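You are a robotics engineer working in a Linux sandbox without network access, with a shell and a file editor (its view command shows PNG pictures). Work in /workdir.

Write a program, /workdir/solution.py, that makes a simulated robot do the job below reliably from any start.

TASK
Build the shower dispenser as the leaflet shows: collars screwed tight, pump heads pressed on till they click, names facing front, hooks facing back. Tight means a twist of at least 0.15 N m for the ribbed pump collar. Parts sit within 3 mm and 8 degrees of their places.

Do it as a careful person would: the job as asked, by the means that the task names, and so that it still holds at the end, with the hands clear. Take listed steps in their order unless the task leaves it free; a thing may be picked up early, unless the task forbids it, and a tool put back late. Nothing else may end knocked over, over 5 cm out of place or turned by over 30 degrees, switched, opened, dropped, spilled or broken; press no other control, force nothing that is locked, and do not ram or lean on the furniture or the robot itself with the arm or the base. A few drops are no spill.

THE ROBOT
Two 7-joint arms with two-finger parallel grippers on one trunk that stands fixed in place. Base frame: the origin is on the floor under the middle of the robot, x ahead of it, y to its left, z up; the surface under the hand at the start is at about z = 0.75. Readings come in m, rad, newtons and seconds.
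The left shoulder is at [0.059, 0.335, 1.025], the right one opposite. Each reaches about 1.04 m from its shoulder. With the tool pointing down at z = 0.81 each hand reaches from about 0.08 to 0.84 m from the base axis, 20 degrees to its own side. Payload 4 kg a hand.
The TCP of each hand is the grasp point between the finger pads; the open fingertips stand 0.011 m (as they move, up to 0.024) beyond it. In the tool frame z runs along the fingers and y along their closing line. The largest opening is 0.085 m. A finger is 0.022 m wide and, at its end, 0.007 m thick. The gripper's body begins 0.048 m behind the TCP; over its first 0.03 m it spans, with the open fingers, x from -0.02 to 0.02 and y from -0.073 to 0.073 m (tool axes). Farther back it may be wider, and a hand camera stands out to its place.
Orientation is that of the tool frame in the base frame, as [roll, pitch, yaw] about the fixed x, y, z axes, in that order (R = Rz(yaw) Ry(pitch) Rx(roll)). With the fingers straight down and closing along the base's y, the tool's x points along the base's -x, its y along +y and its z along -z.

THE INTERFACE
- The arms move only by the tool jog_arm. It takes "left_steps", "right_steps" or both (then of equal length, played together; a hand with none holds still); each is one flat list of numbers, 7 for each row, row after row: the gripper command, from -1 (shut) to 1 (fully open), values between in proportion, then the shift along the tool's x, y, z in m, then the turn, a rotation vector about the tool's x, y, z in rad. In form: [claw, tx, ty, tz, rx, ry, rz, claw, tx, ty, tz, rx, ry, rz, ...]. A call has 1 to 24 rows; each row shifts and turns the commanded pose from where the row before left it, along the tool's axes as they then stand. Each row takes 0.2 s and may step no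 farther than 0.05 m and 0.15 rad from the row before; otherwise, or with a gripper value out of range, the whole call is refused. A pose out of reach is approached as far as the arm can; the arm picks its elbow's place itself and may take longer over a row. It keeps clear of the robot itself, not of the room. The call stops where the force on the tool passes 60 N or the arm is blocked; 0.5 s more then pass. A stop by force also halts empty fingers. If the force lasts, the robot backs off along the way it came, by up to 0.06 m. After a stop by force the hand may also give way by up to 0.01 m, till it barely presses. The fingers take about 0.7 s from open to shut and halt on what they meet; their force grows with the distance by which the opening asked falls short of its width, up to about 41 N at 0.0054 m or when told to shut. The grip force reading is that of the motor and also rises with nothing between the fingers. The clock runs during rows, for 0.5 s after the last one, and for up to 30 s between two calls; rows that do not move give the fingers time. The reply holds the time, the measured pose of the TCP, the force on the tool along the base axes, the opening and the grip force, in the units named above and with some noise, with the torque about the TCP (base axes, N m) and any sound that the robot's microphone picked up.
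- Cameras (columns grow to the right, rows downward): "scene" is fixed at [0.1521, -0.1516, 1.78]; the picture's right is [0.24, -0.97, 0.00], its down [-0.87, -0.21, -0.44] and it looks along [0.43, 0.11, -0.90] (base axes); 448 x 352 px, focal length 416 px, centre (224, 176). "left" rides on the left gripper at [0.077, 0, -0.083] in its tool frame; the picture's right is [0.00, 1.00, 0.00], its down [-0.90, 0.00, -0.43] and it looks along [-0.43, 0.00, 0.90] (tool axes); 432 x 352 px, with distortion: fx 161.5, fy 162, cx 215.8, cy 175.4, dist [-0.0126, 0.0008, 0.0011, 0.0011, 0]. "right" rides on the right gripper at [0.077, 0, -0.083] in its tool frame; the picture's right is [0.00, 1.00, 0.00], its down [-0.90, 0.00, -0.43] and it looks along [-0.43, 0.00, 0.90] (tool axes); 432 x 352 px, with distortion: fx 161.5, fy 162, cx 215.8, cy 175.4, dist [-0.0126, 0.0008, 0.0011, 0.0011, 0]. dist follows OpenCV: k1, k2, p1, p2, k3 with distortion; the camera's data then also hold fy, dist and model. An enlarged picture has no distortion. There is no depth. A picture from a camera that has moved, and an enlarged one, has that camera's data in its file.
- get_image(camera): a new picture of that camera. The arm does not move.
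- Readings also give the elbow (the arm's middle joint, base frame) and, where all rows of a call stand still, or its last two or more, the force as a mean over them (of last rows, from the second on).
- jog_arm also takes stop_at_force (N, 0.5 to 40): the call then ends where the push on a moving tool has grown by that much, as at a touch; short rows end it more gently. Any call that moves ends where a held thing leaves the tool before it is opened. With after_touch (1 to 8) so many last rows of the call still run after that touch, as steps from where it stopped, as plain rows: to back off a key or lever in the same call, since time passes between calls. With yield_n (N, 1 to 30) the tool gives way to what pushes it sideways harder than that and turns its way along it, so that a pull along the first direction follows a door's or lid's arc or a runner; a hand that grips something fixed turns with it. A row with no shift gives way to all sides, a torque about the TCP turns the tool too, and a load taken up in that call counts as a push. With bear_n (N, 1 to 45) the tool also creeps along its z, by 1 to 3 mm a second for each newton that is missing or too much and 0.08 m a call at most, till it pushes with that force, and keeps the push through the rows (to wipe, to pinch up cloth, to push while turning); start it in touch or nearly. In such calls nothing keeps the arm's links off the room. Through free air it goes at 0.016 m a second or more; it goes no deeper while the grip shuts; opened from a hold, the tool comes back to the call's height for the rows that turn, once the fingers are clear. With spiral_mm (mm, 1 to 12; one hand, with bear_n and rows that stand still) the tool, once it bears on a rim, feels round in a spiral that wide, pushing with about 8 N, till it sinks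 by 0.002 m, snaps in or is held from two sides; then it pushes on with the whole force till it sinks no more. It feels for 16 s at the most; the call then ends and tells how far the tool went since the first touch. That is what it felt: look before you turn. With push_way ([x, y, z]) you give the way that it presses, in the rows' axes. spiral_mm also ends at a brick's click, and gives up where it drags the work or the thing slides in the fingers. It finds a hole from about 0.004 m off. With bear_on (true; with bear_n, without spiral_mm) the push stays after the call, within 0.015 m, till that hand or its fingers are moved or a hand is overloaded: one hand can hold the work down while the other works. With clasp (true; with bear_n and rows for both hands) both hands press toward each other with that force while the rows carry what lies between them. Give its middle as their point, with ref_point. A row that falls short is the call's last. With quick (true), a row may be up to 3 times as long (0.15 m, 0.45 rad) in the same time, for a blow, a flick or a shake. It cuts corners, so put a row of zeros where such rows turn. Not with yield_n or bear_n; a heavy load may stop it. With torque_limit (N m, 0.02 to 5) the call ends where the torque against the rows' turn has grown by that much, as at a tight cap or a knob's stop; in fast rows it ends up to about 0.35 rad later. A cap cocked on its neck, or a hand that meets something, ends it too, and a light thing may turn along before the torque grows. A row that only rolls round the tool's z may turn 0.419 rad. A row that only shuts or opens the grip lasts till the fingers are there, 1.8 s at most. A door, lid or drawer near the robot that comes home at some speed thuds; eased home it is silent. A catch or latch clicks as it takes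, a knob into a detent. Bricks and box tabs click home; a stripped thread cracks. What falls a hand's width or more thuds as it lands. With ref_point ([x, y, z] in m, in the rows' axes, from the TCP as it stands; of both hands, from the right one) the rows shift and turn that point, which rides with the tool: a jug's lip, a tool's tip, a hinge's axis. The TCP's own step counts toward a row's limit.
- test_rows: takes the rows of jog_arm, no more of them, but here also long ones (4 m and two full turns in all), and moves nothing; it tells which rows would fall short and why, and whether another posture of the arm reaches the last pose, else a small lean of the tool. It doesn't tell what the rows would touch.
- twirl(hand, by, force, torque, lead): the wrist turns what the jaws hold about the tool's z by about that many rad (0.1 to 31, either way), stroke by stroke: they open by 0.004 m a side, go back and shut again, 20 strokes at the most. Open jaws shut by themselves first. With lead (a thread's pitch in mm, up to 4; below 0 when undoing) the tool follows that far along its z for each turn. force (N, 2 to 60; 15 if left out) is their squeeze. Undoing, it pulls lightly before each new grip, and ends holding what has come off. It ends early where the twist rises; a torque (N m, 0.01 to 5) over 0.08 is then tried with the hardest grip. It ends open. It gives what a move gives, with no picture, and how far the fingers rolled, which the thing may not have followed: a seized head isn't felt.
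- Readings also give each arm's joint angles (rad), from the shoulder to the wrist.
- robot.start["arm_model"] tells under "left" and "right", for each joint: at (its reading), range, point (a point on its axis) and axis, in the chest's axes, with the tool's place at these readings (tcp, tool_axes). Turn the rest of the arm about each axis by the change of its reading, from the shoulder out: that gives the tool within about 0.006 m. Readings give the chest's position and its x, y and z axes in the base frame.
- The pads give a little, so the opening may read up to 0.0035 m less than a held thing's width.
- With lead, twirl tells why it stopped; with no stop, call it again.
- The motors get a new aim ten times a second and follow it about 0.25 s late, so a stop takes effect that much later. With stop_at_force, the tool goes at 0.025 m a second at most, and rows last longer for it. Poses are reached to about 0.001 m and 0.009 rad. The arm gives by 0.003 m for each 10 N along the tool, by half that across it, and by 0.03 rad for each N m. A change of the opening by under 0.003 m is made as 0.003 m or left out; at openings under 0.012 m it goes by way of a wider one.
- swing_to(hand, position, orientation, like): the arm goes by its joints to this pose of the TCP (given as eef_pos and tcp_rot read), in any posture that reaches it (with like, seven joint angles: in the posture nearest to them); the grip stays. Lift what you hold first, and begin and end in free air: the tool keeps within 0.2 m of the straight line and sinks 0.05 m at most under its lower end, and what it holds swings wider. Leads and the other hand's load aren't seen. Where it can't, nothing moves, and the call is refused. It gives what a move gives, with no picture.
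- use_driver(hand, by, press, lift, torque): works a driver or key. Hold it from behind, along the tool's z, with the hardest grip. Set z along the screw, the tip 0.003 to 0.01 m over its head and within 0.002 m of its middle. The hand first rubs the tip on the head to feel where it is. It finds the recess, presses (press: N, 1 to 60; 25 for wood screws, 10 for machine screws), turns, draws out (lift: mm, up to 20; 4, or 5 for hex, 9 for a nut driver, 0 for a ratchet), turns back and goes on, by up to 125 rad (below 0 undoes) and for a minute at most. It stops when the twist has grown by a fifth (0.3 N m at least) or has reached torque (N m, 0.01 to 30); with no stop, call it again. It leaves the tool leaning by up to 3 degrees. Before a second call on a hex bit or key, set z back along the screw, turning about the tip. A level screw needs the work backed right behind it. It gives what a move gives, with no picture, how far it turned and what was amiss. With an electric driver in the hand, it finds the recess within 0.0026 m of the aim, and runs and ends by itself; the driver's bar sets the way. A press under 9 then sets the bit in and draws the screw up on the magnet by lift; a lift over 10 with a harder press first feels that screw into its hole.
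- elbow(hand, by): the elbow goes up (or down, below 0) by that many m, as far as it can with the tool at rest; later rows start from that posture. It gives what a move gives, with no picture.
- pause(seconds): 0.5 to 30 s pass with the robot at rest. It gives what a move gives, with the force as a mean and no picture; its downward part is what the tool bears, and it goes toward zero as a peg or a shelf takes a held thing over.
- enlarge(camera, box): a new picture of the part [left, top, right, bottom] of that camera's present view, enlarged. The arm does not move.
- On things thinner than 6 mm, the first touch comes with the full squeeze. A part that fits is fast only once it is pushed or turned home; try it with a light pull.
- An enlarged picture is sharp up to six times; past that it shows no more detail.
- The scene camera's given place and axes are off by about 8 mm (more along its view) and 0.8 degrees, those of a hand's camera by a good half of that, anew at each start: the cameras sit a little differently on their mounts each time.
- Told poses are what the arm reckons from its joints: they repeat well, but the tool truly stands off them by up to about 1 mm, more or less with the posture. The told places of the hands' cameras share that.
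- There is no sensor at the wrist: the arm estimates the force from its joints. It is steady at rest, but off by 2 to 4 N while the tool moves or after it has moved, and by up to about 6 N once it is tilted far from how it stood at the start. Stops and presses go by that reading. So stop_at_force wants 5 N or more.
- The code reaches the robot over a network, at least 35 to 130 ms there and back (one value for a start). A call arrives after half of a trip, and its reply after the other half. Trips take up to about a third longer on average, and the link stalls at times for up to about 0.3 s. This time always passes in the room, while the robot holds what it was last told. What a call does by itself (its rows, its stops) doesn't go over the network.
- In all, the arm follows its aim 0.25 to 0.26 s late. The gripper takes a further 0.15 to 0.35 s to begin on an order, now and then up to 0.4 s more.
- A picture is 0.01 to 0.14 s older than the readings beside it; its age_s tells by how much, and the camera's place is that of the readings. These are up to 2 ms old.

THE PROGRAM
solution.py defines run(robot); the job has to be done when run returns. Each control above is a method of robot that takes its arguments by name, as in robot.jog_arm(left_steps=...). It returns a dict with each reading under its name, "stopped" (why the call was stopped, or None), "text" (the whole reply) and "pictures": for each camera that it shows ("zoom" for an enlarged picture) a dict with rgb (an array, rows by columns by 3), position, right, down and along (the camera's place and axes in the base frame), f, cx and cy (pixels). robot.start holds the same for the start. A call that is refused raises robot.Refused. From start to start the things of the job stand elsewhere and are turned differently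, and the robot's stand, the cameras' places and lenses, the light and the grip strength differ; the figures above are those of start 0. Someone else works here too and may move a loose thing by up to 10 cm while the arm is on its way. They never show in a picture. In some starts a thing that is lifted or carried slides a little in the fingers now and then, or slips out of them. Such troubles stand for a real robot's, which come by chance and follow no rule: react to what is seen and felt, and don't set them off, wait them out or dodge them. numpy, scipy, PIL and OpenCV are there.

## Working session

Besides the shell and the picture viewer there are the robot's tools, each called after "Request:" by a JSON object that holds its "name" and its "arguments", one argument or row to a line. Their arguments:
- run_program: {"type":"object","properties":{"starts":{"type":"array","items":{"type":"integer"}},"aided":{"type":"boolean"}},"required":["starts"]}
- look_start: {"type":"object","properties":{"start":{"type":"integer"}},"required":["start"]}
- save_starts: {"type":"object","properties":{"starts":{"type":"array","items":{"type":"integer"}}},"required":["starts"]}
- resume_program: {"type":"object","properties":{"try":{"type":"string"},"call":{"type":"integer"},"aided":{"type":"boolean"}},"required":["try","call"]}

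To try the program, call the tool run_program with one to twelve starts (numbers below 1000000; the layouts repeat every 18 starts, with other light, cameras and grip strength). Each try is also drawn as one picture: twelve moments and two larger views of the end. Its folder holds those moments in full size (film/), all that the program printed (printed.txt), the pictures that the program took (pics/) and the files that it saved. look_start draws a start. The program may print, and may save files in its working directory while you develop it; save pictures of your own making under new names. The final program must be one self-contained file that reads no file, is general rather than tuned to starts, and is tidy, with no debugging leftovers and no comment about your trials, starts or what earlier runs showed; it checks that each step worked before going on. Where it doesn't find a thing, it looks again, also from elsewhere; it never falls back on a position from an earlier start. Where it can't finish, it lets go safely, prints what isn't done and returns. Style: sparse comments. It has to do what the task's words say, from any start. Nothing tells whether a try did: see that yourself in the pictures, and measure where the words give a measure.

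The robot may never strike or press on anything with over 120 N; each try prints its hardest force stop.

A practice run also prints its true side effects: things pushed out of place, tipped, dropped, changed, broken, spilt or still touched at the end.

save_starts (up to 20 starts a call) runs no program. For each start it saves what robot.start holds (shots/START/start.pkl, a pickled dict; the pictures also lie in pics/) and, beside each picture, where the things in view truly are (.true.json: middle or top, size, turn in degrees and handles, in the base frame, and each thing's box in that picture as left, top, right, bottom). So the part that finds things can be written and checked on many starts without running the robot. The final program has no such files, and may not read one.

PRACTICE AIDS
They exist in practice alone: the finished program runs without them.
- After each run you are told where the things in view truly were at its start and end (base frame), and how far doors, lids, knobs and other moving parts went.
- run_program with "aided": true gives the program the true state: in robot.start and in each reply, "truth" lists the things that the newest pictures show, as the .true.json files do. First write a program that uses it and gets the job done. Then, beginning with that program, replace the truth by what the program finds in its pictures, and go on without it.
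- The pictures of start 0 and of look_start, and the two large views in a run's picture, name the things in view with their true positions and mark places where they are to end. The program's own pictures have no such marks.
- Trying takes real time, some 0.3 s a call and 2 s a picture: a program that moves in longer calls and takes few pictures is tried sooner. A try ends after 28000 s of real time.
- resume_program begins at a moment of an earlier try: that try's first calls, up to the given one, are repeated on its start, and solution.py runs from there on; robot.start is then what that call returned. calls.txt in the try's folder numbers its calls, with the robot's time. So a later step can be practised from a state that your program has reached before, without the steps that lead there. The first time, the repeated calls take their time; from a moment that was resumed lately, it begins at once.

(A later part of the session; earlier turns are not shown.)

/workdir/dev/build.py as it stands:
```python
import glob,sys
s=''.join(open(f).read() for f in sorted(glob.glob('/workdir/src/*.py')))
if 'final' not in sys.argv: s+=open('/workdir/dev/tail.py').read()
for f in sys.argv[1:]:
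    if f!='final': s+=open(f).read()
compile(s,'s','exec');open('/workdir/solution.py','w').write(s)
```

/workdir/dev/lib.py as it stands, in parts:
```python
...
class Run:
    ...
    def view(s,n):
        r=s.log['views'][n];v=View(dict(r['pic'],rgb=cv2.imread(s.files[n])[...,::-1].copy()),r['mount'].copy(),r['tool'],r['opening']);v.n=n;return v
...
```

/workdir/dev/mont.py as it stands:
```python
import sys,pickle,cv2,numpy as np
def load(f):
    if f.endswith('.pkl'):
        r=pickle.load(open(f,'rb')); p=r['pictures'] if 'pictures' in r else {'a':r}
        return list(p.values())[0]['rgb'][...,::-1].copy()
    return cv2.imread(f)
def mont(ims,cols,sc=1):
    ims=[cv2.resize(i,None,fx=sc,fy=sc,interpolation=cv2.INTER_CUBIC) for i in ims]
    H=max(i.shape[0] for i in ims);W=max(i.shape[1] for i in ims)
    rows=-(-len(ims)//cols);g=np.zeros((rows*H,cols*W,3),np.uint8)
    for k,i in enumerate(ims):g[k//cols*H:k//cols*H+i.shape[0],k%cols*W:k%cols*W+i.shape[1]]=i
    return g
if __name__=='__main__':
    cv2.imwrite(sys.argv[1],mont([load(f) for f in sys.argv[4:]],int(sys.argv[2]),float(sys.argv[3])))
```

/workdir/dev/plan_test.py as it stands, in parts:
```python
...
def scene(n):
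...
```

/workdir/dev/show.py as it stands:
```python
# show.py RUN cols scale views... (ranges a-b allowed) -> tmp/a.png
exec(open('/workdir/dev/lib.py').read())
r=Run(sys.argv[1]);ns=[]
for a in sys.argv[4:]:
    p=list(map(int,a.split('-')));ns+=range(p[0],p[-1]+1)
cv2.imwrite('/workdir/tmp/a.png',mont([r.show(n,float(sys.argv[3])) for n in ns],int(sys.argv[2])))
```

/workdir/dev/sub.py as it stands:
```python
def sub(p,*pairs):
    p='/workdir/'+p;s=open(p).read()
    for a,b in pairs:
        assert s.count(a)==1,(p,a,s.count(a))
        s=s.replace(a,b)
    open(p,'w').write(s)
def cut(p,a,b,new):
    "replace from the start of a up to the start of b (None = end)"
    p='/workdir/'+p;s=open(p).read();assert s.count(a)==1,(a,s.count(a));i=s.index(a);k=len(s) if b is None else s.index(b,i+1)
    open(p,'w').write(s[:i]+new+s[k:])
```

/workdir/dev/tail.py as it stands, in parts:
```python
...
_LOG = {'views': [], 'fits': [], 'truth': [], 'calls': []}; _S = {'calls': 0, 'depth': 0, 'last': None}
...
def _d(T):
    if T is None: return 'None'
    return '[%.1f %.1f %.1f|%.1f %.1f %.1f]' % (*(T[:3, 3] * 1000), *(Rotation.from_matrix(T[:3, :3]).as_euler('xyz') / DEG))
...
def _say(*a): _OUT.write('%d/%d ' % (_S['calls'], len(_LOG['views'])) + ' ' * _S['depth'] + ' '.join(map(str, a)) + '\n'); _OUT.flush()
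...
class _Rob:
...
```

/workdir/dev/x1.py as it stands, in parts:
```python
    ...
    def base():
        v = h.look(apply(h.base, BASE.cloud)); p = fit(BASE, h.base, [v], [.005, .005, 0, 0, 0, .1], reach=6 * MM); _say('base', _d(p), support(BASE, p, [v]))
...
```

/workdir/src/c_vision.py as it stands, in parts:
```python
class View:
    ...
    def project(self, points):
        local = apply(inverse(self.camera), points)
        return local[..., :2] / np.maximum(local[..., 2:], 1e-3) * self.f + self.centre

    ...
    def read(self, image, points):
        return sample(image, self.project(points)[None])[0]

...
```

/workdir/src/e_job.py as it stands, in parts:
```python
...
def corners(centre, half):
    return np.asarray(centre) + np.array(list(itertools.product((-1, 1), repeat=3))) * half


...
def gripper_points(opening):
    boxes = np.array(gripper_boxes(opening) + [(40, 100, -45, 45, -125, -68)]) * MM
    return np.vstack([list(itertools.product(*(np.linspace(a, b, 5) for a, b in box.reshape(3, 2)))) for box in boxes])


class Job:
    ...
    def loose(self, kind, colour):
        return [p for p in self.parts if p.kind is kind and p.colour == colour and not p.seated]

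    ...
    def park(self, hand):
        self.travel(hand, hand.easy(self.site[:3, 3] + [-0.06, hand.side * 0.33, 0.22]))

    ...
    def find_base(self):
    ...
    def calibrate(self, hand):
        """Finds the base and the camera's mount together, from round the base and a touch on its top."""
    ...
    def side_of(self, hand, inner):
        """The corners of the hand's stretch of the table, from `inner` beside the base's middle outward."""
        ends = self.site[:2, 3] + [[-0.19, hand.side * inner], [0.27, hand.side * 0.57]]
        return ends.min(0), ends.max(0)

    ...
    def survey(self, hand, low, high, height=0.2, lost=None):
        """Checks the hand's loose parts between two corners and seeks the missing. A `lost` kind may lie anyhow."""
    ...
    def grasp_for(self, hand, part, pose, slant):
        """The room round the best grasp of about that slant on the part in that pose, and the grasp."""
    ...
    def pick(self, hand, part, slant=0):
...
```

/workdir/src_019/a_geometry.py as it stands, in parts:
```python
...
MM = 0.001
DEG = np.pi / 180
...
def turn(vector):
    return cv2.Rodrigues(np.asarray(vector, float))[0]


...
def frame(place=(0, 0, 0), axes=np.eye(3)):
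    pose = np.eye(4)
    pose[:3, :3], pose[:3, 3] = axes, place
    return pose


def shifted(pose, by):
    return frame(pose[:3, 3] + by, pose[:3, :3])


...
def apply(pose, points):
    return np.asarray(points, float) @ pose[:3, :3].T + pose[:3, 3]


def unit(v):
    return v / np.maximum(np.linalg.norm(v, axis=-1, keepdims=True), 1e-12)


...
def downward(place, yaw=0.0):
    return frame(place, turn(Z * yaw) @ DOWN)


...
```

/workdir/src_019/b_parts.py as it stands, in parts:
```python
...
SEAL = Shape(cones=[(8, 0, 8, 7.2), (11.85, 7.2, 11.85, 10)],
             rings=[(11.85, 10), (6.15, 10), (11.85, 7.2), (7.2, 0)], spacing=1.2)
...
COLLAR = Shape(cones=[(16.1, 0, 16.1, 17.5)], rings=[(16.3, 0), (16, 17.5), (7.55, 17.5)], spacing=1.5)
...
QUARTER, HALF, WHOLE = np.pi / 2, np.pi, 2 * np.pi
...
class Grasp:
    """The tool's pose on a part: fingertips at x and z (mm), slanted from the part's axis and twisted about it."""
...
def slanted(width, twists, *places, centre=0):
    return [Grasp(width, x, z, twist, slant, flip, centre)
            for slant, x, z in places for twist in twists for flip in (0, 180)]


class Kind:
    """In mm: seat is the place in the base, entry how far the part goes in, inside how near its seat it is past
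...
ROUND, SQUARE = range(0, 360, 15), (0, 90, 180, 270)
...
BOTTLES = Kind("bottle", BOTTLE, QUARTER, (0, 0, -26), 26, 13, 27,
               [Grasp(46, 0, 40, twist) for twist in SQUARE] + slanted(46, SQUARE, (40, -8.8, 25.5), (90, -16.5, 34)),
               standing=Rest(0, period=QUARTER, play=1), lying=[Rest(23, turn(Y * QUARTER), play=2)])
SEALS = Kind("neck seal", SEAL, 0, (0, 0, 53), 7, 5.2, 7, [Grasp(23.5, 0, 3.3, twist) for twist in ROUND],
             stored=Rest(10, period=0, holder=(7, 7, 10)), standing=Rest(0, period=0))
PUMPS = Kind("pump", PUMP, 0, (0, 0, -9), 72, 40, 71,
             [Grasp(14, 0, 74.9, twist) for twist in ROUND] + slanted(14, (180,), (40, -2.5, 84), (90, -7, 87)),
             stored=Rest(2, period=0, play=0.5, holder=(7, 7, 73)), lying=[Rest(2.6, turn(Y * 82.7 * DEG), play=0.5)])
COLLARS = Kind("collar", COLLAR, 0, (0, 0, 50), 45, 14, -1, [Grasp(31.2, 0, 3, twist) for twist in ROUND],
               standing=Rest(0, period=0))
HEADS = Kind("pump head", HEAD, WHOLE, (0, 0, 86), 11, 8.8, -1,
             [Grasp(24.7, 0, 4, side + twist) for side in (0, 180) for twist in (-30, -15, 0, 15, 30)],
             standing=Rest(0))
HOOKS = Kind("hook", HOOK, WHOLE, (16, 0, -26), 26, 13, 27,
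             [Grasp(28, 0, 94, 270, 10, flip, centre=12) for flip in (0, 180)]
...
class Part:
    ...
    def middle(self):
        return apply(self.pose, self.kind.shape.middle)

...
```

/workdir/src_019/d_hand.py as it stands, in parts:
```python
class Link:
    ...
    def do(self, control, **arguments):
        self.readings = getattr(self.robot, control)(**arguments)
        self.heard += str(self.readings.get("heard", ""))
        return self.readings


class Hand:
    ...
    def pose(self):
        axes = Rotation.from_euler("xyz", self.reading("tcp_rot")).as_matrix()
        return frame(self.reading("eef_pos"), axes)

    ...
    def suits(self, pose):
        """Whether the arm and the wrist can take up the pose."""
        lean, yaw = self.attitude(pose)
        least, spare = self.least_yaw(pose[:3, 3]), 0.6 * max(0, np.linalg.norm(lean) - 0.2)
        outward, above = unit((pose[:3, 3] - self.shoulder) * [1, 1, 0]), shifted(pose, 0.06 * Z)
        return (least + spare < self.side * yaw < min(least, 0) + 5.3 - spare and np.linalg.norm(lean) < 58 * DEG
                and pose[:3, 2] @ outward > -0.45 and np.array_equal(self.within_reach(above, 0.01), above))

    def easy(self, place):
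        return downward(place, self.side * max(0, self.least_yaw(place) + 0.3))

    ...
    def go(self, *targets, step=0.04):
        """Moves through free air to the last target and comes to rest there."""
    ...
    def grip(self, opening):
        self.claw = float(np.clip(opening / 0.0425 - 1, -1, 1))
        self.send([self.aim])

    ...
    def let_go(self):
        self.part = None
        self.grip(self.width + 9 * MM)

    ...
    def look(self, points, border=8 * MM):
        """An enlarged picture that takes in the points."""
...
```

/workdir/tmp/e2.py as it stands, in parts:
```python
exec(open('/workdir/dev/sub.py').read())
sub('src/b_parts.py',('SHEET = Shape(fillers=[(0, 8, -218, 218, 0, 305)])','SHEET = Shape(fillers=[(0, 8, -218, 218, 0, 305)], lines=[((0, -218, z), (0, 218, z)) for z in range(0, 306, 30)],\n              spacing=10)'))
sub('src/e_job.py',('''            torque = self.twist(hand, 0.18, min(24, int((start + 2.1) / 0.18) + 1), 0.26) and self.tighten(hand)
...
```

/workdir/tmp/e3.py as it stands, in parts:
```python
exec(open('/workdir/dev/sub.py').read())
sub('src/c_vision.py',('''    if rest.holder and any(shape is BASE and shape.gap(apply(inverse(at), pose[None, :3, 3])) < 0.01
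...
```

```bash
cd /workdir && cp -r src src_020 && cat > tmp/e.py <<'E'
exec(open('/workdir/dev/sub.py').read())
sub('src/b_parts.py',('''SEALS = Kind("neck seal", SEAL, 0, (0, 0, 53), 7, 5.2, 7, [Grasp(23.5, 0, 3.3, twist) for twist in ROUND],
''','''SEALS = Kind("neck seal", SEAL, 0, (0, 0, 53), 7, 5.2, 7,
             [Grasp(23.5, 0, 3.3, twist) for twist in ROUND] + slanted(23.5, ROUND[::2], (40, -5, 8.5)),
'''),('''COLLARS = Kind("collar", COLLAR, 0, (0, 0, 50), 45, 14, -1, [Grasp(31.2, 0, 3, twist) for twist in ROUND],
''','''COLLARS = Kind("collar", COLLAR, 0, (0, 0, 50), 45, 14, -1,
               [Grasp(31.2, 0, 3, twist) for twist in ROUND] + slanted(31.2, ROUND[::2], (40, -5, 8.5)),
'''),('''             [Grasp(24.7, 0, 4, side + twist) for side in (0, 180) for twist in (-30, -15, 0, 15, 30)],
''','''             [Grasp(24.7, 0, 4, side + twist) for side in (0, 180) for twist in (-30, -15, 0, 15, 30)]
             + slanted(24.7, (-30, 0, 30, 150, 180, 210), (40, -3, 9)),
'''))
E
python3 tmp/e.py; cat > tmp/x.py <<'E'


def run(robot):
    rob = _Rob(robot); job = Job(rob); L, R = job.left, job.right
    def truth(word):
        t = _LOG['truth'][-1]; t = t['things'] if isinstance(t, dict) else t
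        for e in t or ():
            if word in e['name']: _say('  T', e['name'], np.array(e['centre']) * 1000, e['yaw'], e['tilt'])
    def odd(hand, kind, tilts, x0):
        for i, tilt in enumerate(tilts):
            try:
                part = min(job.loose(kind, None), key=lambda p: abs(p.middle[1] - hand.base[1, 3]))
                hand.grip(0.045)
                job.pick(hand, part, 40)
                lean = np.degrees(np.arccos(-hand.pose[2, 2]))
                way = unit(hand.pose[:3, 2] * [1, 1, 0])
                _say('lean', lean, way)
                home = part.pose[:3, 3].copy()
                hand.go(shifted(hand.aim, 0.12 * Z))
                axis = np.cross(Z, way)
                place = np.r_[x0, home[1], 0.80]
                T = frame(axes=turn(axis * DEG * (tilt if kind is not None else 0))) @ hand.aim
                T[:3, 3] = place + 0.1 * Z
                _say('suits', hand.suits(T), _d(T))
                hand.go(T)
                low = min(apply(T, gripper_points(hand.width + 0.012))[:, 2].min() - 0.012, apply(T @ hand.hold, kind.shape.cloud)[:, 2].min())
                hand.go(shifted(T, (0.765 - low) * Z))
                at = apply(hand.load, kind.shape.middle)
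                _say('release', _d(hand.load))
                hand.let_go()
                hand.go(shifted(hand.aim, 0.13 * Z))
                for dx, h in ((0.03, 0.2), (0.0, 0.09)):
                    hand.go(hand.easy(np.r_[at[0] + dx, at[1], 0.76 + h]))
                    hand.look(corners([*at[:2], 0.77], [0.03, 0.03, 0.01])); _say('view', len(_LOG['views']) - 1); truth(kind.name.split()[-1])
                hand.go(shifted(hand.aim, 0.1 * Z))
            except Trouble as e:
                _say('!! odd', e); hand.part = None; hand.aim = hand.pose; hand.go(shifted(hand.aim, 0.1 * Z))
    try:
        job.find_base(); job.park(L); job.calibrate(R); job.order = ('orange', 'green', 'blue')
        job.survey(R, *job.side_of(R, 0.11))
        R.go(downward([0.5, -0.1, 1.0])); R.grip(0.043)
        A = np.c_[[0, 0, 1], [-1, 0, 0], [0, -1, 0]].astype(float)
        try:
            job.link.do('swing_to', hand='left', position=[0.5, 0.12, 1.03], orientation=list(Rotation.from_matrix(A).as_euler('xyz'))); L.aim = L.pose
            for yaw in (0, -90, -180):
                R.go(downward([0.5, -0.1, 1.0], yaw * DEG))
                L.look(corners([0.5, -0.1, 1.09], [0.11, 0.02, 0.11])); _say('side', len(_LOG['views']) - 1, _d(R.pose))
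                _LOG.setdefault('side', []).append((len(_LOG['views']) - 1, R.pose, R.opening))
            job.link.do('swing_to', hand='left', position=[0.48, 0.35, 1.02], orientation=[-3.1415, 0, -3.1415], like=list(robot.start['left_joint angles'])); L.aim = L.pose
        except robot.Refused as e: _say('refused', e)
        R.go(downward([0.5, -0.2, 1.0]))
        odd(R, COLLARS, (90, 100, 130), 0.60)
        odd(R, HEADS, (90, 100, 130), 0.52)
        job.park(R); job.calibrate(L); job.survey(L, *job.side_of(L, 0.11))
        odd(L, SEALS, (70, 95, 130), 0.58)
    finally:
        _pk.dump(_LOG, open('log.pkl', 'wb'))
E
python3 - <<'E'
import sys
exec(open('/workdir/dev/plan_test.py').read())
for n in (7,1,15,9,10):
    w=scene(n);print(n,[(str(p),np.round(p.middle,2)) for p in w.parts if p.kind is BOTTLES])
w=scene(1)
for k,h in ((COLLARS,w.right),(HEADS,w.right),(SEALS,w.left)):
    for p in w.parts:
        if p.kind is k:
            r,g=w.grasp_for(h,p,p.pose,40);print(p,np.round(p.middle,3),r,g and np.round((p.pose@g.pose)[:3,[2,0]].T,2).tolist())
E
cat dev/plan_test.py
```

```text
7 [('orange bottle', array([0.65, 0.24, 0.8 ])), ('green bottle', array([0.65, 0.16, 0.8 ])), ('blue bottle', array([0.65, 0.39, 0.8 ]))]
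1 [('orange bottle', array([0.69, 0.39, 0.8 ])), ('green bottle', array([0.65, 0.16, 0.8 ])), ('blue bottle', array([0.62, 0.29, 0.8 ]))]
15 [('orange bottle', array([0.7 , 0.28, 0.8 ])), ('green bottle', array([0.65, 0.16, 0.8 ])), ('blue bottle', array([0.61, 0.35, 0.8 ]))]
9 [('orange bottle', array([0.59, 0.39, 0.8 ])), ('green bottle', array([0.67, 0.16, 0.8 ])), ('blue bottle', array([0.7 , 0.26, 0.8 ]))]
10 [('orange bottle', array([0.62, 0.39, 0.8 ])), ('green bottle', array([0.6 , 0.16, 0.8 ])), ('blue bottle', array([0.47, 0.39, 0.8 ]))]
collar [ 0.59 -0.21  0.77] 0.014502179740188761 [[0.0, 0.64, -0.77], [0.0, 0.77, 0.64]]
collar [ 0.59 -0.29  0.77] 0.014502179740188761 [[0.0, 0.64, -0.77], [0.0, 0.77, 0.64]]
collar [ 0.59 -0.38  0.77] 0.020028932356647933 [[-0.32, 0.56, -0.77], [-0.38, 0.66, 0.64]]
pump head [ 0.51 -0.21  0.77] -0.0020481875756641205 [[0.64, -0.0, -0.77], [0.77, -0.0, 0.64]]
pump head [ 0.51 -0.29  0.77] -0.0020481875756641205 [[0.64, -0.0, -0.77], [0.77, -0.0, 0.64]]
pump head [ 0.51 -0.38  0.77] -0.0020481875756641205 [[0.64, -0.0, -0.77], [0.77, -0.0, 0.64]]
neck seal [0.54 0.15 0.78] 0.010790238520912872 [[-0.32, -0.56, -0.77], [-0.38, -0.66, 0.64]]
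neck seal [0.54 0.23 0.78] 0.006056176114387132 [[-0.0, -0.64, -0.77], [-0.0, -0.77, 0.64]]
neck seal [0.54 0.32 0.78] 0.019253980017247343 [[-0.0, -0.64, -0.77], [-0.0, -0.77, 0.64]]
# true layouts for offline checks
exec(open('/workdir/dev/lib.py').read())
import json,time
class Rob:
    def __init__(s,n): s.start=pickle.load(open(f'/workdir/shots/{n}/start.pkl','rb'))
def scene(n):
    T={}
    for f in glob.glob(f'/workdir/shots/{n}/pics/*.true.json'):
        for t in json.load(open(f))['things']: T[(t['name'],tuple(t['centre']))]=t
    by=[t['centre'][1] for t in T.values() if t['name']=='orange name plate'][0]-.18
    j=Job(Rob(n));j.site=j.left.base=j.right.base=frame([.541,by,.794])
    for t in T.values():
        if 'bottle' in t['name']:
            rest=BOTTLES.lying[0] if t['tilt']>80 else BOTTLES.standing
            A=turn(Z*t['yaw']*DEG)@rest.axes
            j.parts.append(Part(BOTTLES,frame(t['centre']-A@[0,0,.043],A),rest,1,t['name'].split()[0]))
    for c,y in (('orange',.18),('blue',.26),('green',.34)):
        j.parts+=[Part(PLATES,frame([.455,by+y,.762]),PLATES.stored,1,c),Part(SEALS,frame([.535,by+y,.77]),SEALS.stored,1)]
    for y in (.19,.27,.35):
        j.parts+=[Part(k,frame([x,by-y,z]),k.rests(False)[0],1) for k,x,z in((PUMPS,.44,.762),(HEADS,.52,.76),(COLLARS,.59,.76))]
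    j.parts+=[Part(HOOKS,frame([.665,by-y,.761],turn(Y*3*DEG)),HOOKS.stored,1) for y in (.23,.31)]
    return j
```

```bash
cd /workdir && python3 - <<'E'
s=open('tmp/x.py').read()
a=s.index("                hand.grip(0.045)\n");b=s.index("                _say('suits'")
s=s[:a]+'''                slant = 0 if kind is HEADS else 40
                if slant: kind.grasps = [g for g in kind.grasps if g.slant == 0 or g.pose[2, 0] < 0]
                job.pick(hand, part, slant)
                home = part.pose[:3, 3].copy()
                hand.go(shifted(hand.aim, 0.13 * Z))
                lean = (tilt - slant) * DEG
                T = downward([x0, home[1], 0.95], hand.side * QUARTER) @ frame(axes=turn(Y * lean))
                if T[2, 0] < 0: T = downward([x0, home[1], 0.95], hand.side * QUARTER) @ frame(axes=turn(-Y * lean))
                hand.go(downward([x0, home[1], 0.95], hand.side * QUARTER))
'''+s[b:]
open('tmp/x.py','w').write(s)
E
python3 - <<'E'
exec(open('/workdir/dev/plan_test.py').read())
w=scene(1)
for k,h in ((COLLARS,w.right),(SEALS,w.left)):
    k.grasps=[g for g in k.grasps if g.slant == 0 or g.pose[2, 0] < 0]
    for p in w.parts:
        if p.kind is k:
            r,g=w.grasp_for(h,p,p.pose,40);print(p,np.round(p.middle,3),r,g and np.round((p.pose@g.pose)[:3,[2,0]].T,2).tolist())
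    T=downward([.6,0,.95],h.side*QUARTER)@frame(axes=turn(Y*50*DEG));print(np.round(T[:3,:3].T,2))
E
```

```text
collar [ 0.59 -0.21  0.77] -0.00039058959275428684 [[-0.32, -0.56, -0.77], [0.38, 0.66, -0.64]]
collar [ 0.59 -0.29  0.77] 0.014502179740188761 [[0.0, 0.64, -0.77], [-0.0, -0.77, -0.64]]
collar [ 0.59 -0.38  0.77] 0.00768754040236326 [[-0.0, -0.64, -0.77], [0.0, 0.77, -0.64]]
[[-0.    0.64  0.77]
 [ 1.    0.    0.  ]
 [-0.    0.77 -0.64]]
neck seal [0.54 0.15 0.78] 0.010249999999999981 [[0.64, -0.0, -0.77], [-0.77, 0.0, -0.64]]
neck seal [0.54 0.23 0.78] 0.01591510978975514 [[0.64, -0.0, -0.77], [-0.77, 0.0, -0.64]]
neck seal [0.54 0.32 0.78] 0.005675950992809483 [[0.0, 0.64, -0.77], [-0.0, -0.77, -0.64]]
[[-0.   -0.64  0.77]
 [-1.    0.    0.  ]
 [-0.   -0.77 -0.64]]
```

```bash
cd /workdir && python3 - <<'E'
s=open('tmp/x.py').read()
s=s.replace("low = min(apply(T, gripper_points(hand.width + 0.012))[:, 2].min() - 0.012,","G = gripper_points(hand.width + 0.012); low = min((apply(T, G)[:, 2] - 0.04 * (G[:, 2] < -0.04)).min(),")
s=s.replace("part = min(job.loose(kind, None), key=lambda p: abs(p.middle[1] - hand.base[1, 3]))","part = max(job.loose(kind, None), key=lambda p: abs(p.middle[1] - hand.base[1, 3]))")
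s=s.replace("odd(R, HEADS, (90, 100, 130), 0.52)","odd(R, HEADS, (75, 90, 115), 0.52)").replace("(90, 100, 130), 0.60","(90, 135, 115), 0.595").replace("(70, 95, 130), 0.58","(70, 135, 100), 0.53")
s=s.replace("T = downward([x0, home[1], 0.95]","home[1] += 0.04 * hand.side * (kind is SEALS)\n                T = downward([x0, home[1], 0.95]",1)
open('tmp/x.py','w').write(s)
E
python3 dev/build.py tmp/x.py
```

```text
(no output)
```

Request:
{"name": "run_program", "arguments": {
  "starts": [1],
  "aided": true
}}

```text
start 1: the program ran to its end; ended at 498 s after 256 calls; force stops 0; side effects: disp head0 is still touched; picture: runs/021_start1/film.png
truly, at the start (base frame, m): orange dispenser bottle middle [0.689, 0.394, 0.803], turned 2.0 degrees; neck seal middle [0.535, 0.315, 0.775], turned -90.0 degrees; dispenser pump middle [0.44, -0.215, 0.814], turned -90.0 degrees; orange name plate middle [0.455, 0.155, 0.78], turned -90.0 degrees; green dispenser bottle middle [0.65, 0.155, 0.803], turned -90.0 degrees; neck seal middle [0.535, 0.235, 0.775], turned -90.0 degrees; dispenser pump middle [0.44, -0.295, 0.814], turned -90.0 degrees; green name plate middle [0.455, 0.315, 0.78], turned -90.0 degrees; blue dispenser bottle middle [0.623, 0.291, 0.803], turned -166.0 degrees; neck seal middle [0.535, 0.155, 0.775], turned -90.0 degrees; dispenser pump middle [0.44, -0.375, 0.814], turned -90.0 degrees; blue name plate middle [0.455, 0.235, 0.78], turned -90.0 degrees; hanging hook middle [0.679, -0.255, 0.814], turned -90.0 degrees; hanging hook middle [0.679, -0.335, 0.814], turned -90.0 degrees; ribbed pump collar middle [0.59, -0.215, 0.769], turned -90.0 degrees; pump head middle [0.507, -0.215, 0.77], turned -90.0 degrees
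truly, at the end (base frame, m): orange dispenser bottle middle [0.689, 0.394, 0.803], turned 2.0 degrees; neck seal middle [0.524, 0.33, 0.766], turned -118.0 degrees; dispenser pump middle [0.44, -0.215, 0.814], turned -90.0 degrees; orange name plate middle [0.455, 0.155, 0.78], turned -90.0 degrees; green dispenser bottle middle [0.65, 0.155, 0.803], turned -90.0 degrees; neck seal middle [0.546, 0.301, 0.766], turned -132.0 degrees; dispenser pump middle [0.44, -0.295, 0.814], turned -90.0 degrees; green name plate middle [0.455, 0.315, 0.78], turned -90.0 degrees; blue dispenser bottle middle [0.623, 0.291, 0.803], turned -166.0 degrees; neck seal middle [0.531, 0.169, 0.769], turned 8.0 degrees; dispenser pump middle [0.44, -0.375, 0.814], turned -90.0 degrees; blue name plate middle [0.455, 0.235, 0.78], turned -90.0 degrees; hanging hook middle [0.68, -0.255, 0.814], turned -90.0 degrees; hanging hook middle [0.68, -0.335, 0.814], turned -90.0 degrees; ribbed pump collar middle [0.593, -0.205, 0.769], turned 69.0 degrees; pump head middle [0.47, -0.35, 0.995], turned -111.0 degrees
<frozen runpy>:88: UserWarning: Gimbal lock detected. Setting third angle to zero since it is not possible to uniquely determine all angles.
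solution.py:1655: UserWarning: Gimbal lock detected. Setting third angle to zero since it is not possible to uniquely determine all angles.
  odd(R, HEADS, (75, 90, 115), 0.52)
```

```bash
cd /workdir; grep -v -e spot -e true-est -e look_closely runs/021_start1/log.txt | cut -c1-170 | tail -n +6 | head -90; tail -3 runs/021_start1/printed.txt
```

```text
45/19 side 18 [499.6 -100.6 999.6|-179.9 0.0 90.0]
47/20 side 19 [499.6 -100.5 1000.2|179.9 0.0 0.0]
50/20 *pick r collar[589.2 -374.2 759.9|0.0 -0.1 -0.0]q0.61 40 t=117
60/22  LIH collar q0.81 [9.6 -1.5 27.3|-139.9 -0.0 89.9] w32.8
62/22 suits True [595.0 -373.0 950.0|180.0 -50.0 90.0]
66/22 release [594.1 -345.9 780.8|90.1 -0.1 -0.2]
70/23 view 22
70/23   T ribbed pump collar [ 590. -215.  769.] -90.0 0
72/24 view 23
72/24   T ribbed pump collar [ 590. -215.  769.] -90.0 0
73/24 *pick r collar[589.2 -294.4 760.0|0.0 -0.0 -0.0]q0.66 40 t=154
77/25  !! pick the collar isn't where it was w42.9 [589.8 -330.6 816.4|179.9 40.0 -90.4]
77/25 !! odd the collar isn't where it was
78/25 *pick r collar[589.2 -213.9 759.6|0.0 0.0 0.0]q0.59 40 t=168
81/25  > jog_arm  [ 604.2 -192.6  940.1] w42.9 F [0.1, 0.1, 0.5] ['right hand out of reach, approached as far as the arm can: row 7 (row 7: joint 6 at its end (1 is at th
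90/27  LIH collar q0.82 [10.1 -2.1 27.2|-143.8 18.6 66.2] w32.8
92/27 suits False [595.0 -212.7 950.0|180.0 -75.0 90.0]
94/27 release [593.4 -183.7 826.4|118.3 -26.7 -13.5]
98/28 view 27
98/28   T ribbed pump collar [ 593. -205.  769.] 69.0 180
100/29 view 28
100/29   T ribbed pump collar [ 593. -205.  769.] 69.0 180
101/29 *pick r pump head[519.0 -374.3 760.6|-0.0 0.1 -0.4]q0.60 0 t=209
109/31  LIH pump head q0.70 [1.1 -0.0 28.5|180.0 0.1 165.2] w23.9
112/31 suits False [520.0 -374.3 950.0|180.0 -75.0 90.0]
114/31 release [520.9 -346.3 816.9|43.0 69.1 -44.7]
118/32 view 31
118/32   T pump head [ 507. -215.  770.] -90.0 0
120/33 view 32
120/33   T pump head [ 507. -215.  770.] -90.0 0
121/33 *pick r pump head[519.1 -294.3 760.4|0.1 0.0 0.4]q0.62 0 t=243
130/35  LIH pump head q0.68 [0.4 -0.3 27.7|180.0 0.2 165.2] w23.9
132/35 suits False [520.0 -294.3 950.0|-90.0 -90.0 0.0]
134/35 release [520.5 -266.1 844.4|89.3 75.2 -0.2]
139/36 view 35
139/36   T pump head [ 507. -215.  770.] -90.0 0
141/37 view 36
141/37   T pump head [ 507. -215.  770.] -90.0 0
142/37 *pick r pump head[519.0 -214.2 760.5|-0.0 0.1 -0.6]q0.66 0 t=276
153/39  LIH pump head q0.69 [0.1 0.6 28.8|-179.7 -0.1 -165.3] w23.9
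155/39 suits False [520.0 -214.4 950.0|-0.0 -65.0 -90.0]
157/39 > jog_arm  [ 517.8 -215.8  936.2] w23.9 F [-1.9, 5.1, 3.0] ['the right forearm leant on something, up to 58 N', 'hardest press of base, trunk or arm so far: 50 N',
157/39 !! odd the right arm met something
158/39 > jog_arm  [ 518.  -215.5 1036.3] w23.9 F [-0.3, 4.9, 3.1] ['hardest press of base, trunk or arm so far: 50 N']
159/39 > jog_arm  [ 486.5 -332.8 1016.4] w23.9 F [-0.7, 3.8, 0.7] ['hardest press of base, trunk or arm so far: 50 N']
160/39 > jog_arm  [ 480.9 -354.  1013.9] w23.9 F [-0.5, 1.7, 0.1] ['hardest press of base, trunk or arm so far: 50 N']
161/39  > jog_arm  [544.4  40.3 919.1] w85.3 F [-0.9, 0.5, -0.7] ['hardest press of base, trunk or arm so far: 50 N']
162/39  > jog_arm  [557.4 -21.3 900.3] w85.3 F [0.4, -0.2, -0.8] ['hardest press of base, trunk or arm so far: 50 N']
164/40  > jog_arm  [558.1 -21.2 900.7] w85.3 F [-0.4, 0.1, -0.3] ['hardest press of base, trunk or arm so far: 50 N']
166/41  > jog_arm  [557.9 -21.4 900.4] w85.3 F [-0.1, 0.3, -0.9] ['hardest press of base, trunk or arm so far: 50 N']
168/42  > jog_arm  [607.5 -81.1 850.4] w85.3 F [0.4, 2.5, -0.9] ['hardest press of base, trunk or arm so far: 50 N']
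170/43  > jog_arm  [608.   38.3 850.7] w85.3 F [0.1, 1.2, 0.5] ['hardest press of base, trunk or arm so far: 50 N']
172/44  > jog_arm  [608.2  38.3 850.4] w0.0 F [0.2, -0.1, 0.1] ['hardest press of base, trunk or arm so far: 50 N']
173/44  > jog_arm  [528.4  86.  837.6] w0.0 F [0.2, 1.0, -0.3] ['hardest press of base, trunk or arm so far: 50 N']
174/44  > jog_arm 5 [528.5  85.9 817.6] w0.0 F [1.3, -0.2, 0.7] ['hardest press of base, trunk or arm so far: 50 N', 'touch']
175/44  > jog_arm  [529.2  85.7 877.7] w0.0 F [-0.1, -0.2, -1.1] ['hardest press of base, trunk or arm so far: 50 N']
176/45 calibrate -> None
176/45 mount [-1.3  1.4 -1.1 -5.3 -3.9 -5.1] base [540.8 -24.2 793.8|0.0 0.0 0.1]
176/45 *survey l [350.8  85.8] [810.8 545.8] t=337
177/45  > jog_arm  [457.7 162.9 960. ] w0.0 F [-0.5, 0.3, -0.4] ['hardest press of base, trunk or arm so far: 50 N']
178/45  > jog_arm  [457.5 162.4 959.8] w85.3 F [0.2, 0.7, -0.2] ['hardest press of base, trunk or arm so far: 50 N']
180/46  > jog_arm  [458.  315.5 959.3] w85.3 F [-0.1, 1.1, -1.4] ['hardest press of base, trunk or arm so far: 50 N']
182/47  > jog_arm  [457.4 469.4 959.7] w85.3 F [0.1, 0.1, -1.9] ['hardest press of base, trunk or arm so far: 50 N']
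184/48  > jog_arm  [611.1 469.2 959.3] w85.3 F [-1.3, 0.5, -0.4] ['hardest press of base, trunk or arm so far: 50 N']
186/49  > jog_arm  [610.9 316.2 959.5] w85.3 F [-0.3, 0.6, -1.2] ['hardest press of base, trunk or arm so far: 50 N']
188/50  > jog_arm  [611.2 162.6 959.6] w85.3 F [0.0, 1.1, -0.6] ['hardest press of base, trunk or arm so far: 50 N']
190/51  > jog_arm  [700.8 162.9 959.1] w85.3 F [-0.1, 1.5, -0.5] ['hardest press of base, trunk or arm so far: 50 N']
192/52  > jog_arm  [701.3 315.9 959.6] w85.3 F [0.6, -0.8, -0.8] ['hardest press of base, trunk or arm so far: 50 N']
194/53  > jog_arm  [701.1 469.6 959.3] w85.3 F [0.2, -0.6, -0.2] ['hardest press of base, trunk or arm so far: 50 N']
195/54 *pick l neck seal[533.8 315.3 769.6|-0.0 0.0 -0.0]q0.69 40 t=364
196/54  > jog_arm  [701.2 469.6 959.4] w35.9 F [0.2, -0.5, -0.2] ['hardest press of base, trunk or arm so far: 50 N']
197/54  > jog_arm  [533.5 285.5 819.1] w35.9 F [-1.3, 0.9, -0.5] ['hardest press of base, trunk or arm so far: 50 N']
199/55  > jog_arm  [534.  292.8 813.9] w35.9 F [-2.0, -0.2, -1.4] ['hardest press of base, trunk or arm so far: 50 N']
200/55  > jog_arm 6 [533.5 307.2 796. ] w35.9 F [0.2, 1.3, -1.5] ['hardest press of base, trunk or arm so far: 50 N']
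201/55  > jog_arm  [534.5 306.5 797.4] w35.9 F [0.0, 2.0, -0.9] ['hardest press of base, trunk or arm so far: 50 N']
202/55  > jog_arm  [534.9 305.6 798.3] w21.3 F [-2.4, 0.8, 1.7] ['hardest press of base, trunk or arm so far: 50 N']
203/55  > jog_arm  [534.3 306.7 815.3] w22.9 F [-1.8, 1.9, -2.6] ['hardest press of base, trunk or arm so far: 50 N']
204/56  LIH neck seal q0.63 [9.0 -0.0 28.8|140.0 -0.1 -90.1] w22.9
205/56 > jog_arm  [534.5 306.7 945. ] w22.9 F [-2.2, 1.9, -1.2] ['hardest press of base, trunk or arm so far: 50 N']
206/56 > jog_arm  [530.  357.1 950.4] w22.9 F [-0.2, 0.9, -1.1] ['hardest press of base, trunk or arm so far: 50 N']
206/56 suits True [530.0 357.0 950.0|-180.0 -30.0 -90.0]
207/56 > jog_arm  [530.1 358.  950. ] w22.9 F [0.6, 0.4, 0.0] ['hardest press of base, trunk or arm so far: 50 N']
208/56 > jog_arm  [529.4 357.8 794.2] w22.9 F [-0.1, 0.4, 0.3] ['hardest press of base, trunk or arm so far: 50 N']
208/56 release [529.4 335.5 773.8|-70.1 0.2 0.3]
209/56 > jog_arm  [529.5 357.9 794.4] w32.5 F [0.1, 0.4, 0.2] ['hardest press of base, trunk or arm so far: 50 N']
210/56 > jog_arm  [529.4 357.7 924.3] w32.5 F [0.1, -0.7, 0.1] ['hardest press of base, trunk or arm so far: 50 N']
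211/56 > jog_arm  [559.4 341.3 960.9] w32.5 F [0.1, -0.1, -1.0] ['hardest press of base, trunk or arm so far: 50 N']
212/57 view 56
212/57   T neck seal [524. 330. 766.] -118.0 11
212/57   T neck seal [535. 235. 775.] -90.0 0
<frozen runpy>:88: UserWarning: Gimbal lock detected. Setting third angle to zero since it is not possible to uniquely determine all angles.
solution.py:1655: UserWarning: Gimbal lock detected. Setting third angle to zero since it is not possible to uniquely determine all angles.
  odd(R, HEADS, (75, 90, 115), 0.52)
```

```bash
cd /workdir && grep -v -e spot -e true-est -e look_closely -e jog_arm runs/021_start1/log.txt | cut -c1-170 | tail -n 32; sed -n '/81\/25/p' runs/021_start1/log.txt | cut -c1-420; cat > tmp/t.py <<'E'
exec(open('/workdir/dev/lib.py').read())
r=Run('021_start1');ims=[]
for n,T,o in r.log['side']:
    v=r.view(n);sc=1.45;im=cv2.resize(v.rgb[...,::-1],None,fx=sc,fy=sc,interpolation=cv2.INTER_CUBIC);im=(255*(im/255.)**0.6).astype(np.uint8)
    # grid in the plane through the tool axis facing the camera
    for z in range(20,-200,-20):
        for x in range(-100,101,20):
            p=T[:3,3]+np.array([x,0,-z])*MM;u=(v.project(p[None])[0]+.5)*sc
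            cv2.circle(im,(int(u[0]),int(u[1])),2 if x%100 and z%100 else 3,(0,0,255) if x==0 or z==0 else (0,255,255),-1)
    ims.append(im)
cv2.imwrite('/workdir/tmp/a.png',np.hstack(ims))
E
python3 tmp/t.py
```

```text
212/57 view 56
212/57   T neck seal [524. 330. 766.] -118.0 11
212/57   T neck seal [535. 235. 775.] -90.0 0
212/57   T neck seal [535. 155. 775.] -90.0 0
214/58 view 57
214/58   T neck seal [524. 330. 766.] -118.0 11
214/58   T neck seal [535. 235. 775.] -90.0 0
214/58   T neck seal [535. 155. 775.] -90.0 0
215/58 *pick l neck seal[533.9 235.2 769.8|-0.0 0.0 -0.0]q0.67 40 t=426
224/60  LIH neck seal q0.62 [8.3 -0.7 28.0|-179.8 -39.8 179.9] w22.9
226/60 suits False [530.0 275.2 950.0|0.0 -85.0 90.0]
228/60 release [531.0 248.4 869.9|180.0 45.1 -90.2]
233/61 view 60
233/61   T neck seal [524. 330. 766.] -118.0 12
233/61   T neck seal [546. 301. 766.] -132.0 12
233/61   T neck seal [535. 155. 775.] -90.0 0
235/62 view 61
235/62   T neck seal [524. 330. 766.] -118.0 12
235/62   T neck seal [546. 301. 766.] -132.0 12
235/62   T neck seal [535. 155. 775.] -90.0 0
236/62 *pick l neck seal[534.0 155.2 769.7|0.0 0.0 0.0]q0.66 40 t=463
245/64  LIH neck seal q0.76 [9.8 -0.2 27.0|-179.9 -39.8 179.9] w22.1
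247/64 suits False [530.0 195.3 950.0|-180.0 -60.0 -90.0]
249/64 release [530.4 167.3 795.7|178.9 80.4 -91.4]
253/65 view 64
253/65   T neck seal [524. 330. 766.] -118.0 12
253/65   T neck seal [546. 301. 766.] -132.0 12
253/65   T neck seal [531. 169. 769.] 8.0 68
255/66 view 65
255/66   T neck seal [524. 330. 766.] -118.0 12
255/66   T neck seal [546. 301. 766.] -132.0 12
255/66   T neck seal [531. 169. 769.] 8.0 68
81/25  > jog_arm  [ 604.2 -192.6  940.1] w42.9 F [0.1, 0.1, 0.5] ['right hand out of reach, approached as far as the arm can: row 7 (row 7: joint 6 at its end (1 is at the shoulder); short by 0.004 m and 0.087 rad)']
```

View /workdir/tmp/a.png

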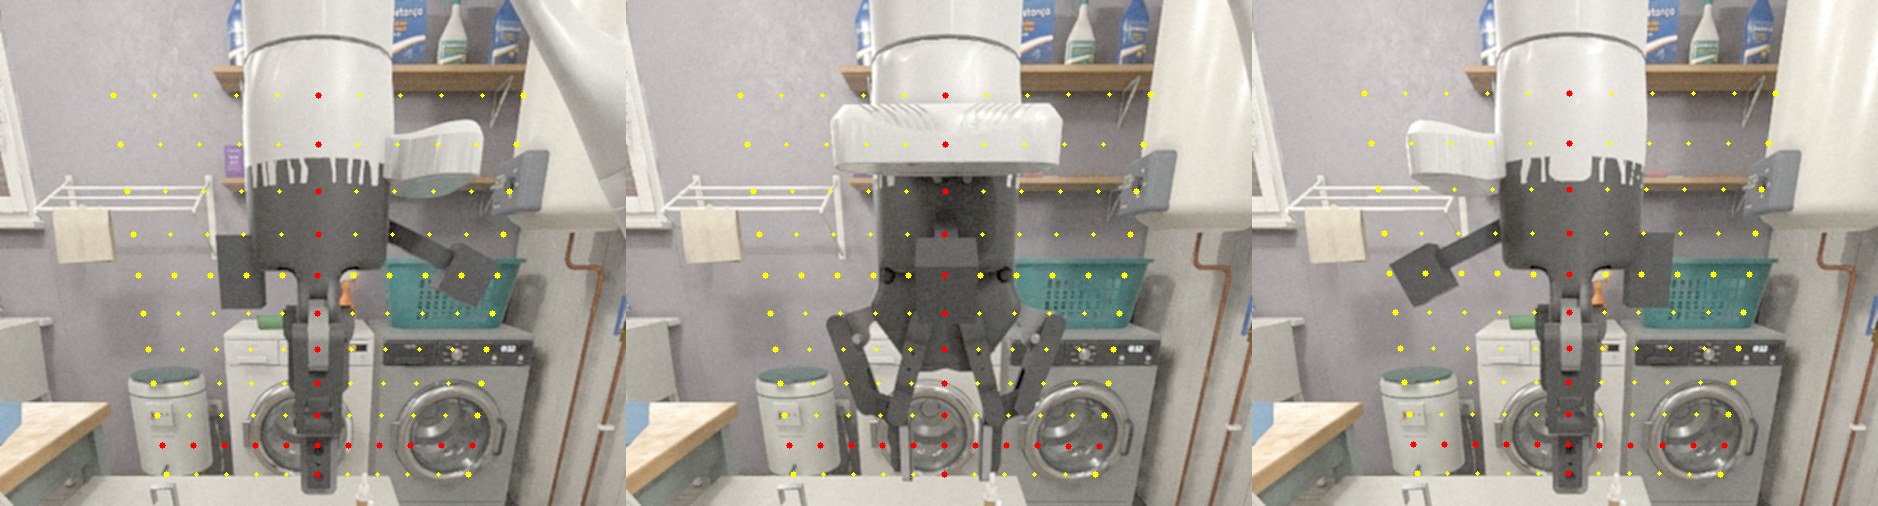

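```bash
cd /workdir; python3 dev/show.py 021_start1 4 1.05 22 23 25 28 31 32 35 36 57 61 65 63
```

```text
(no output)
```

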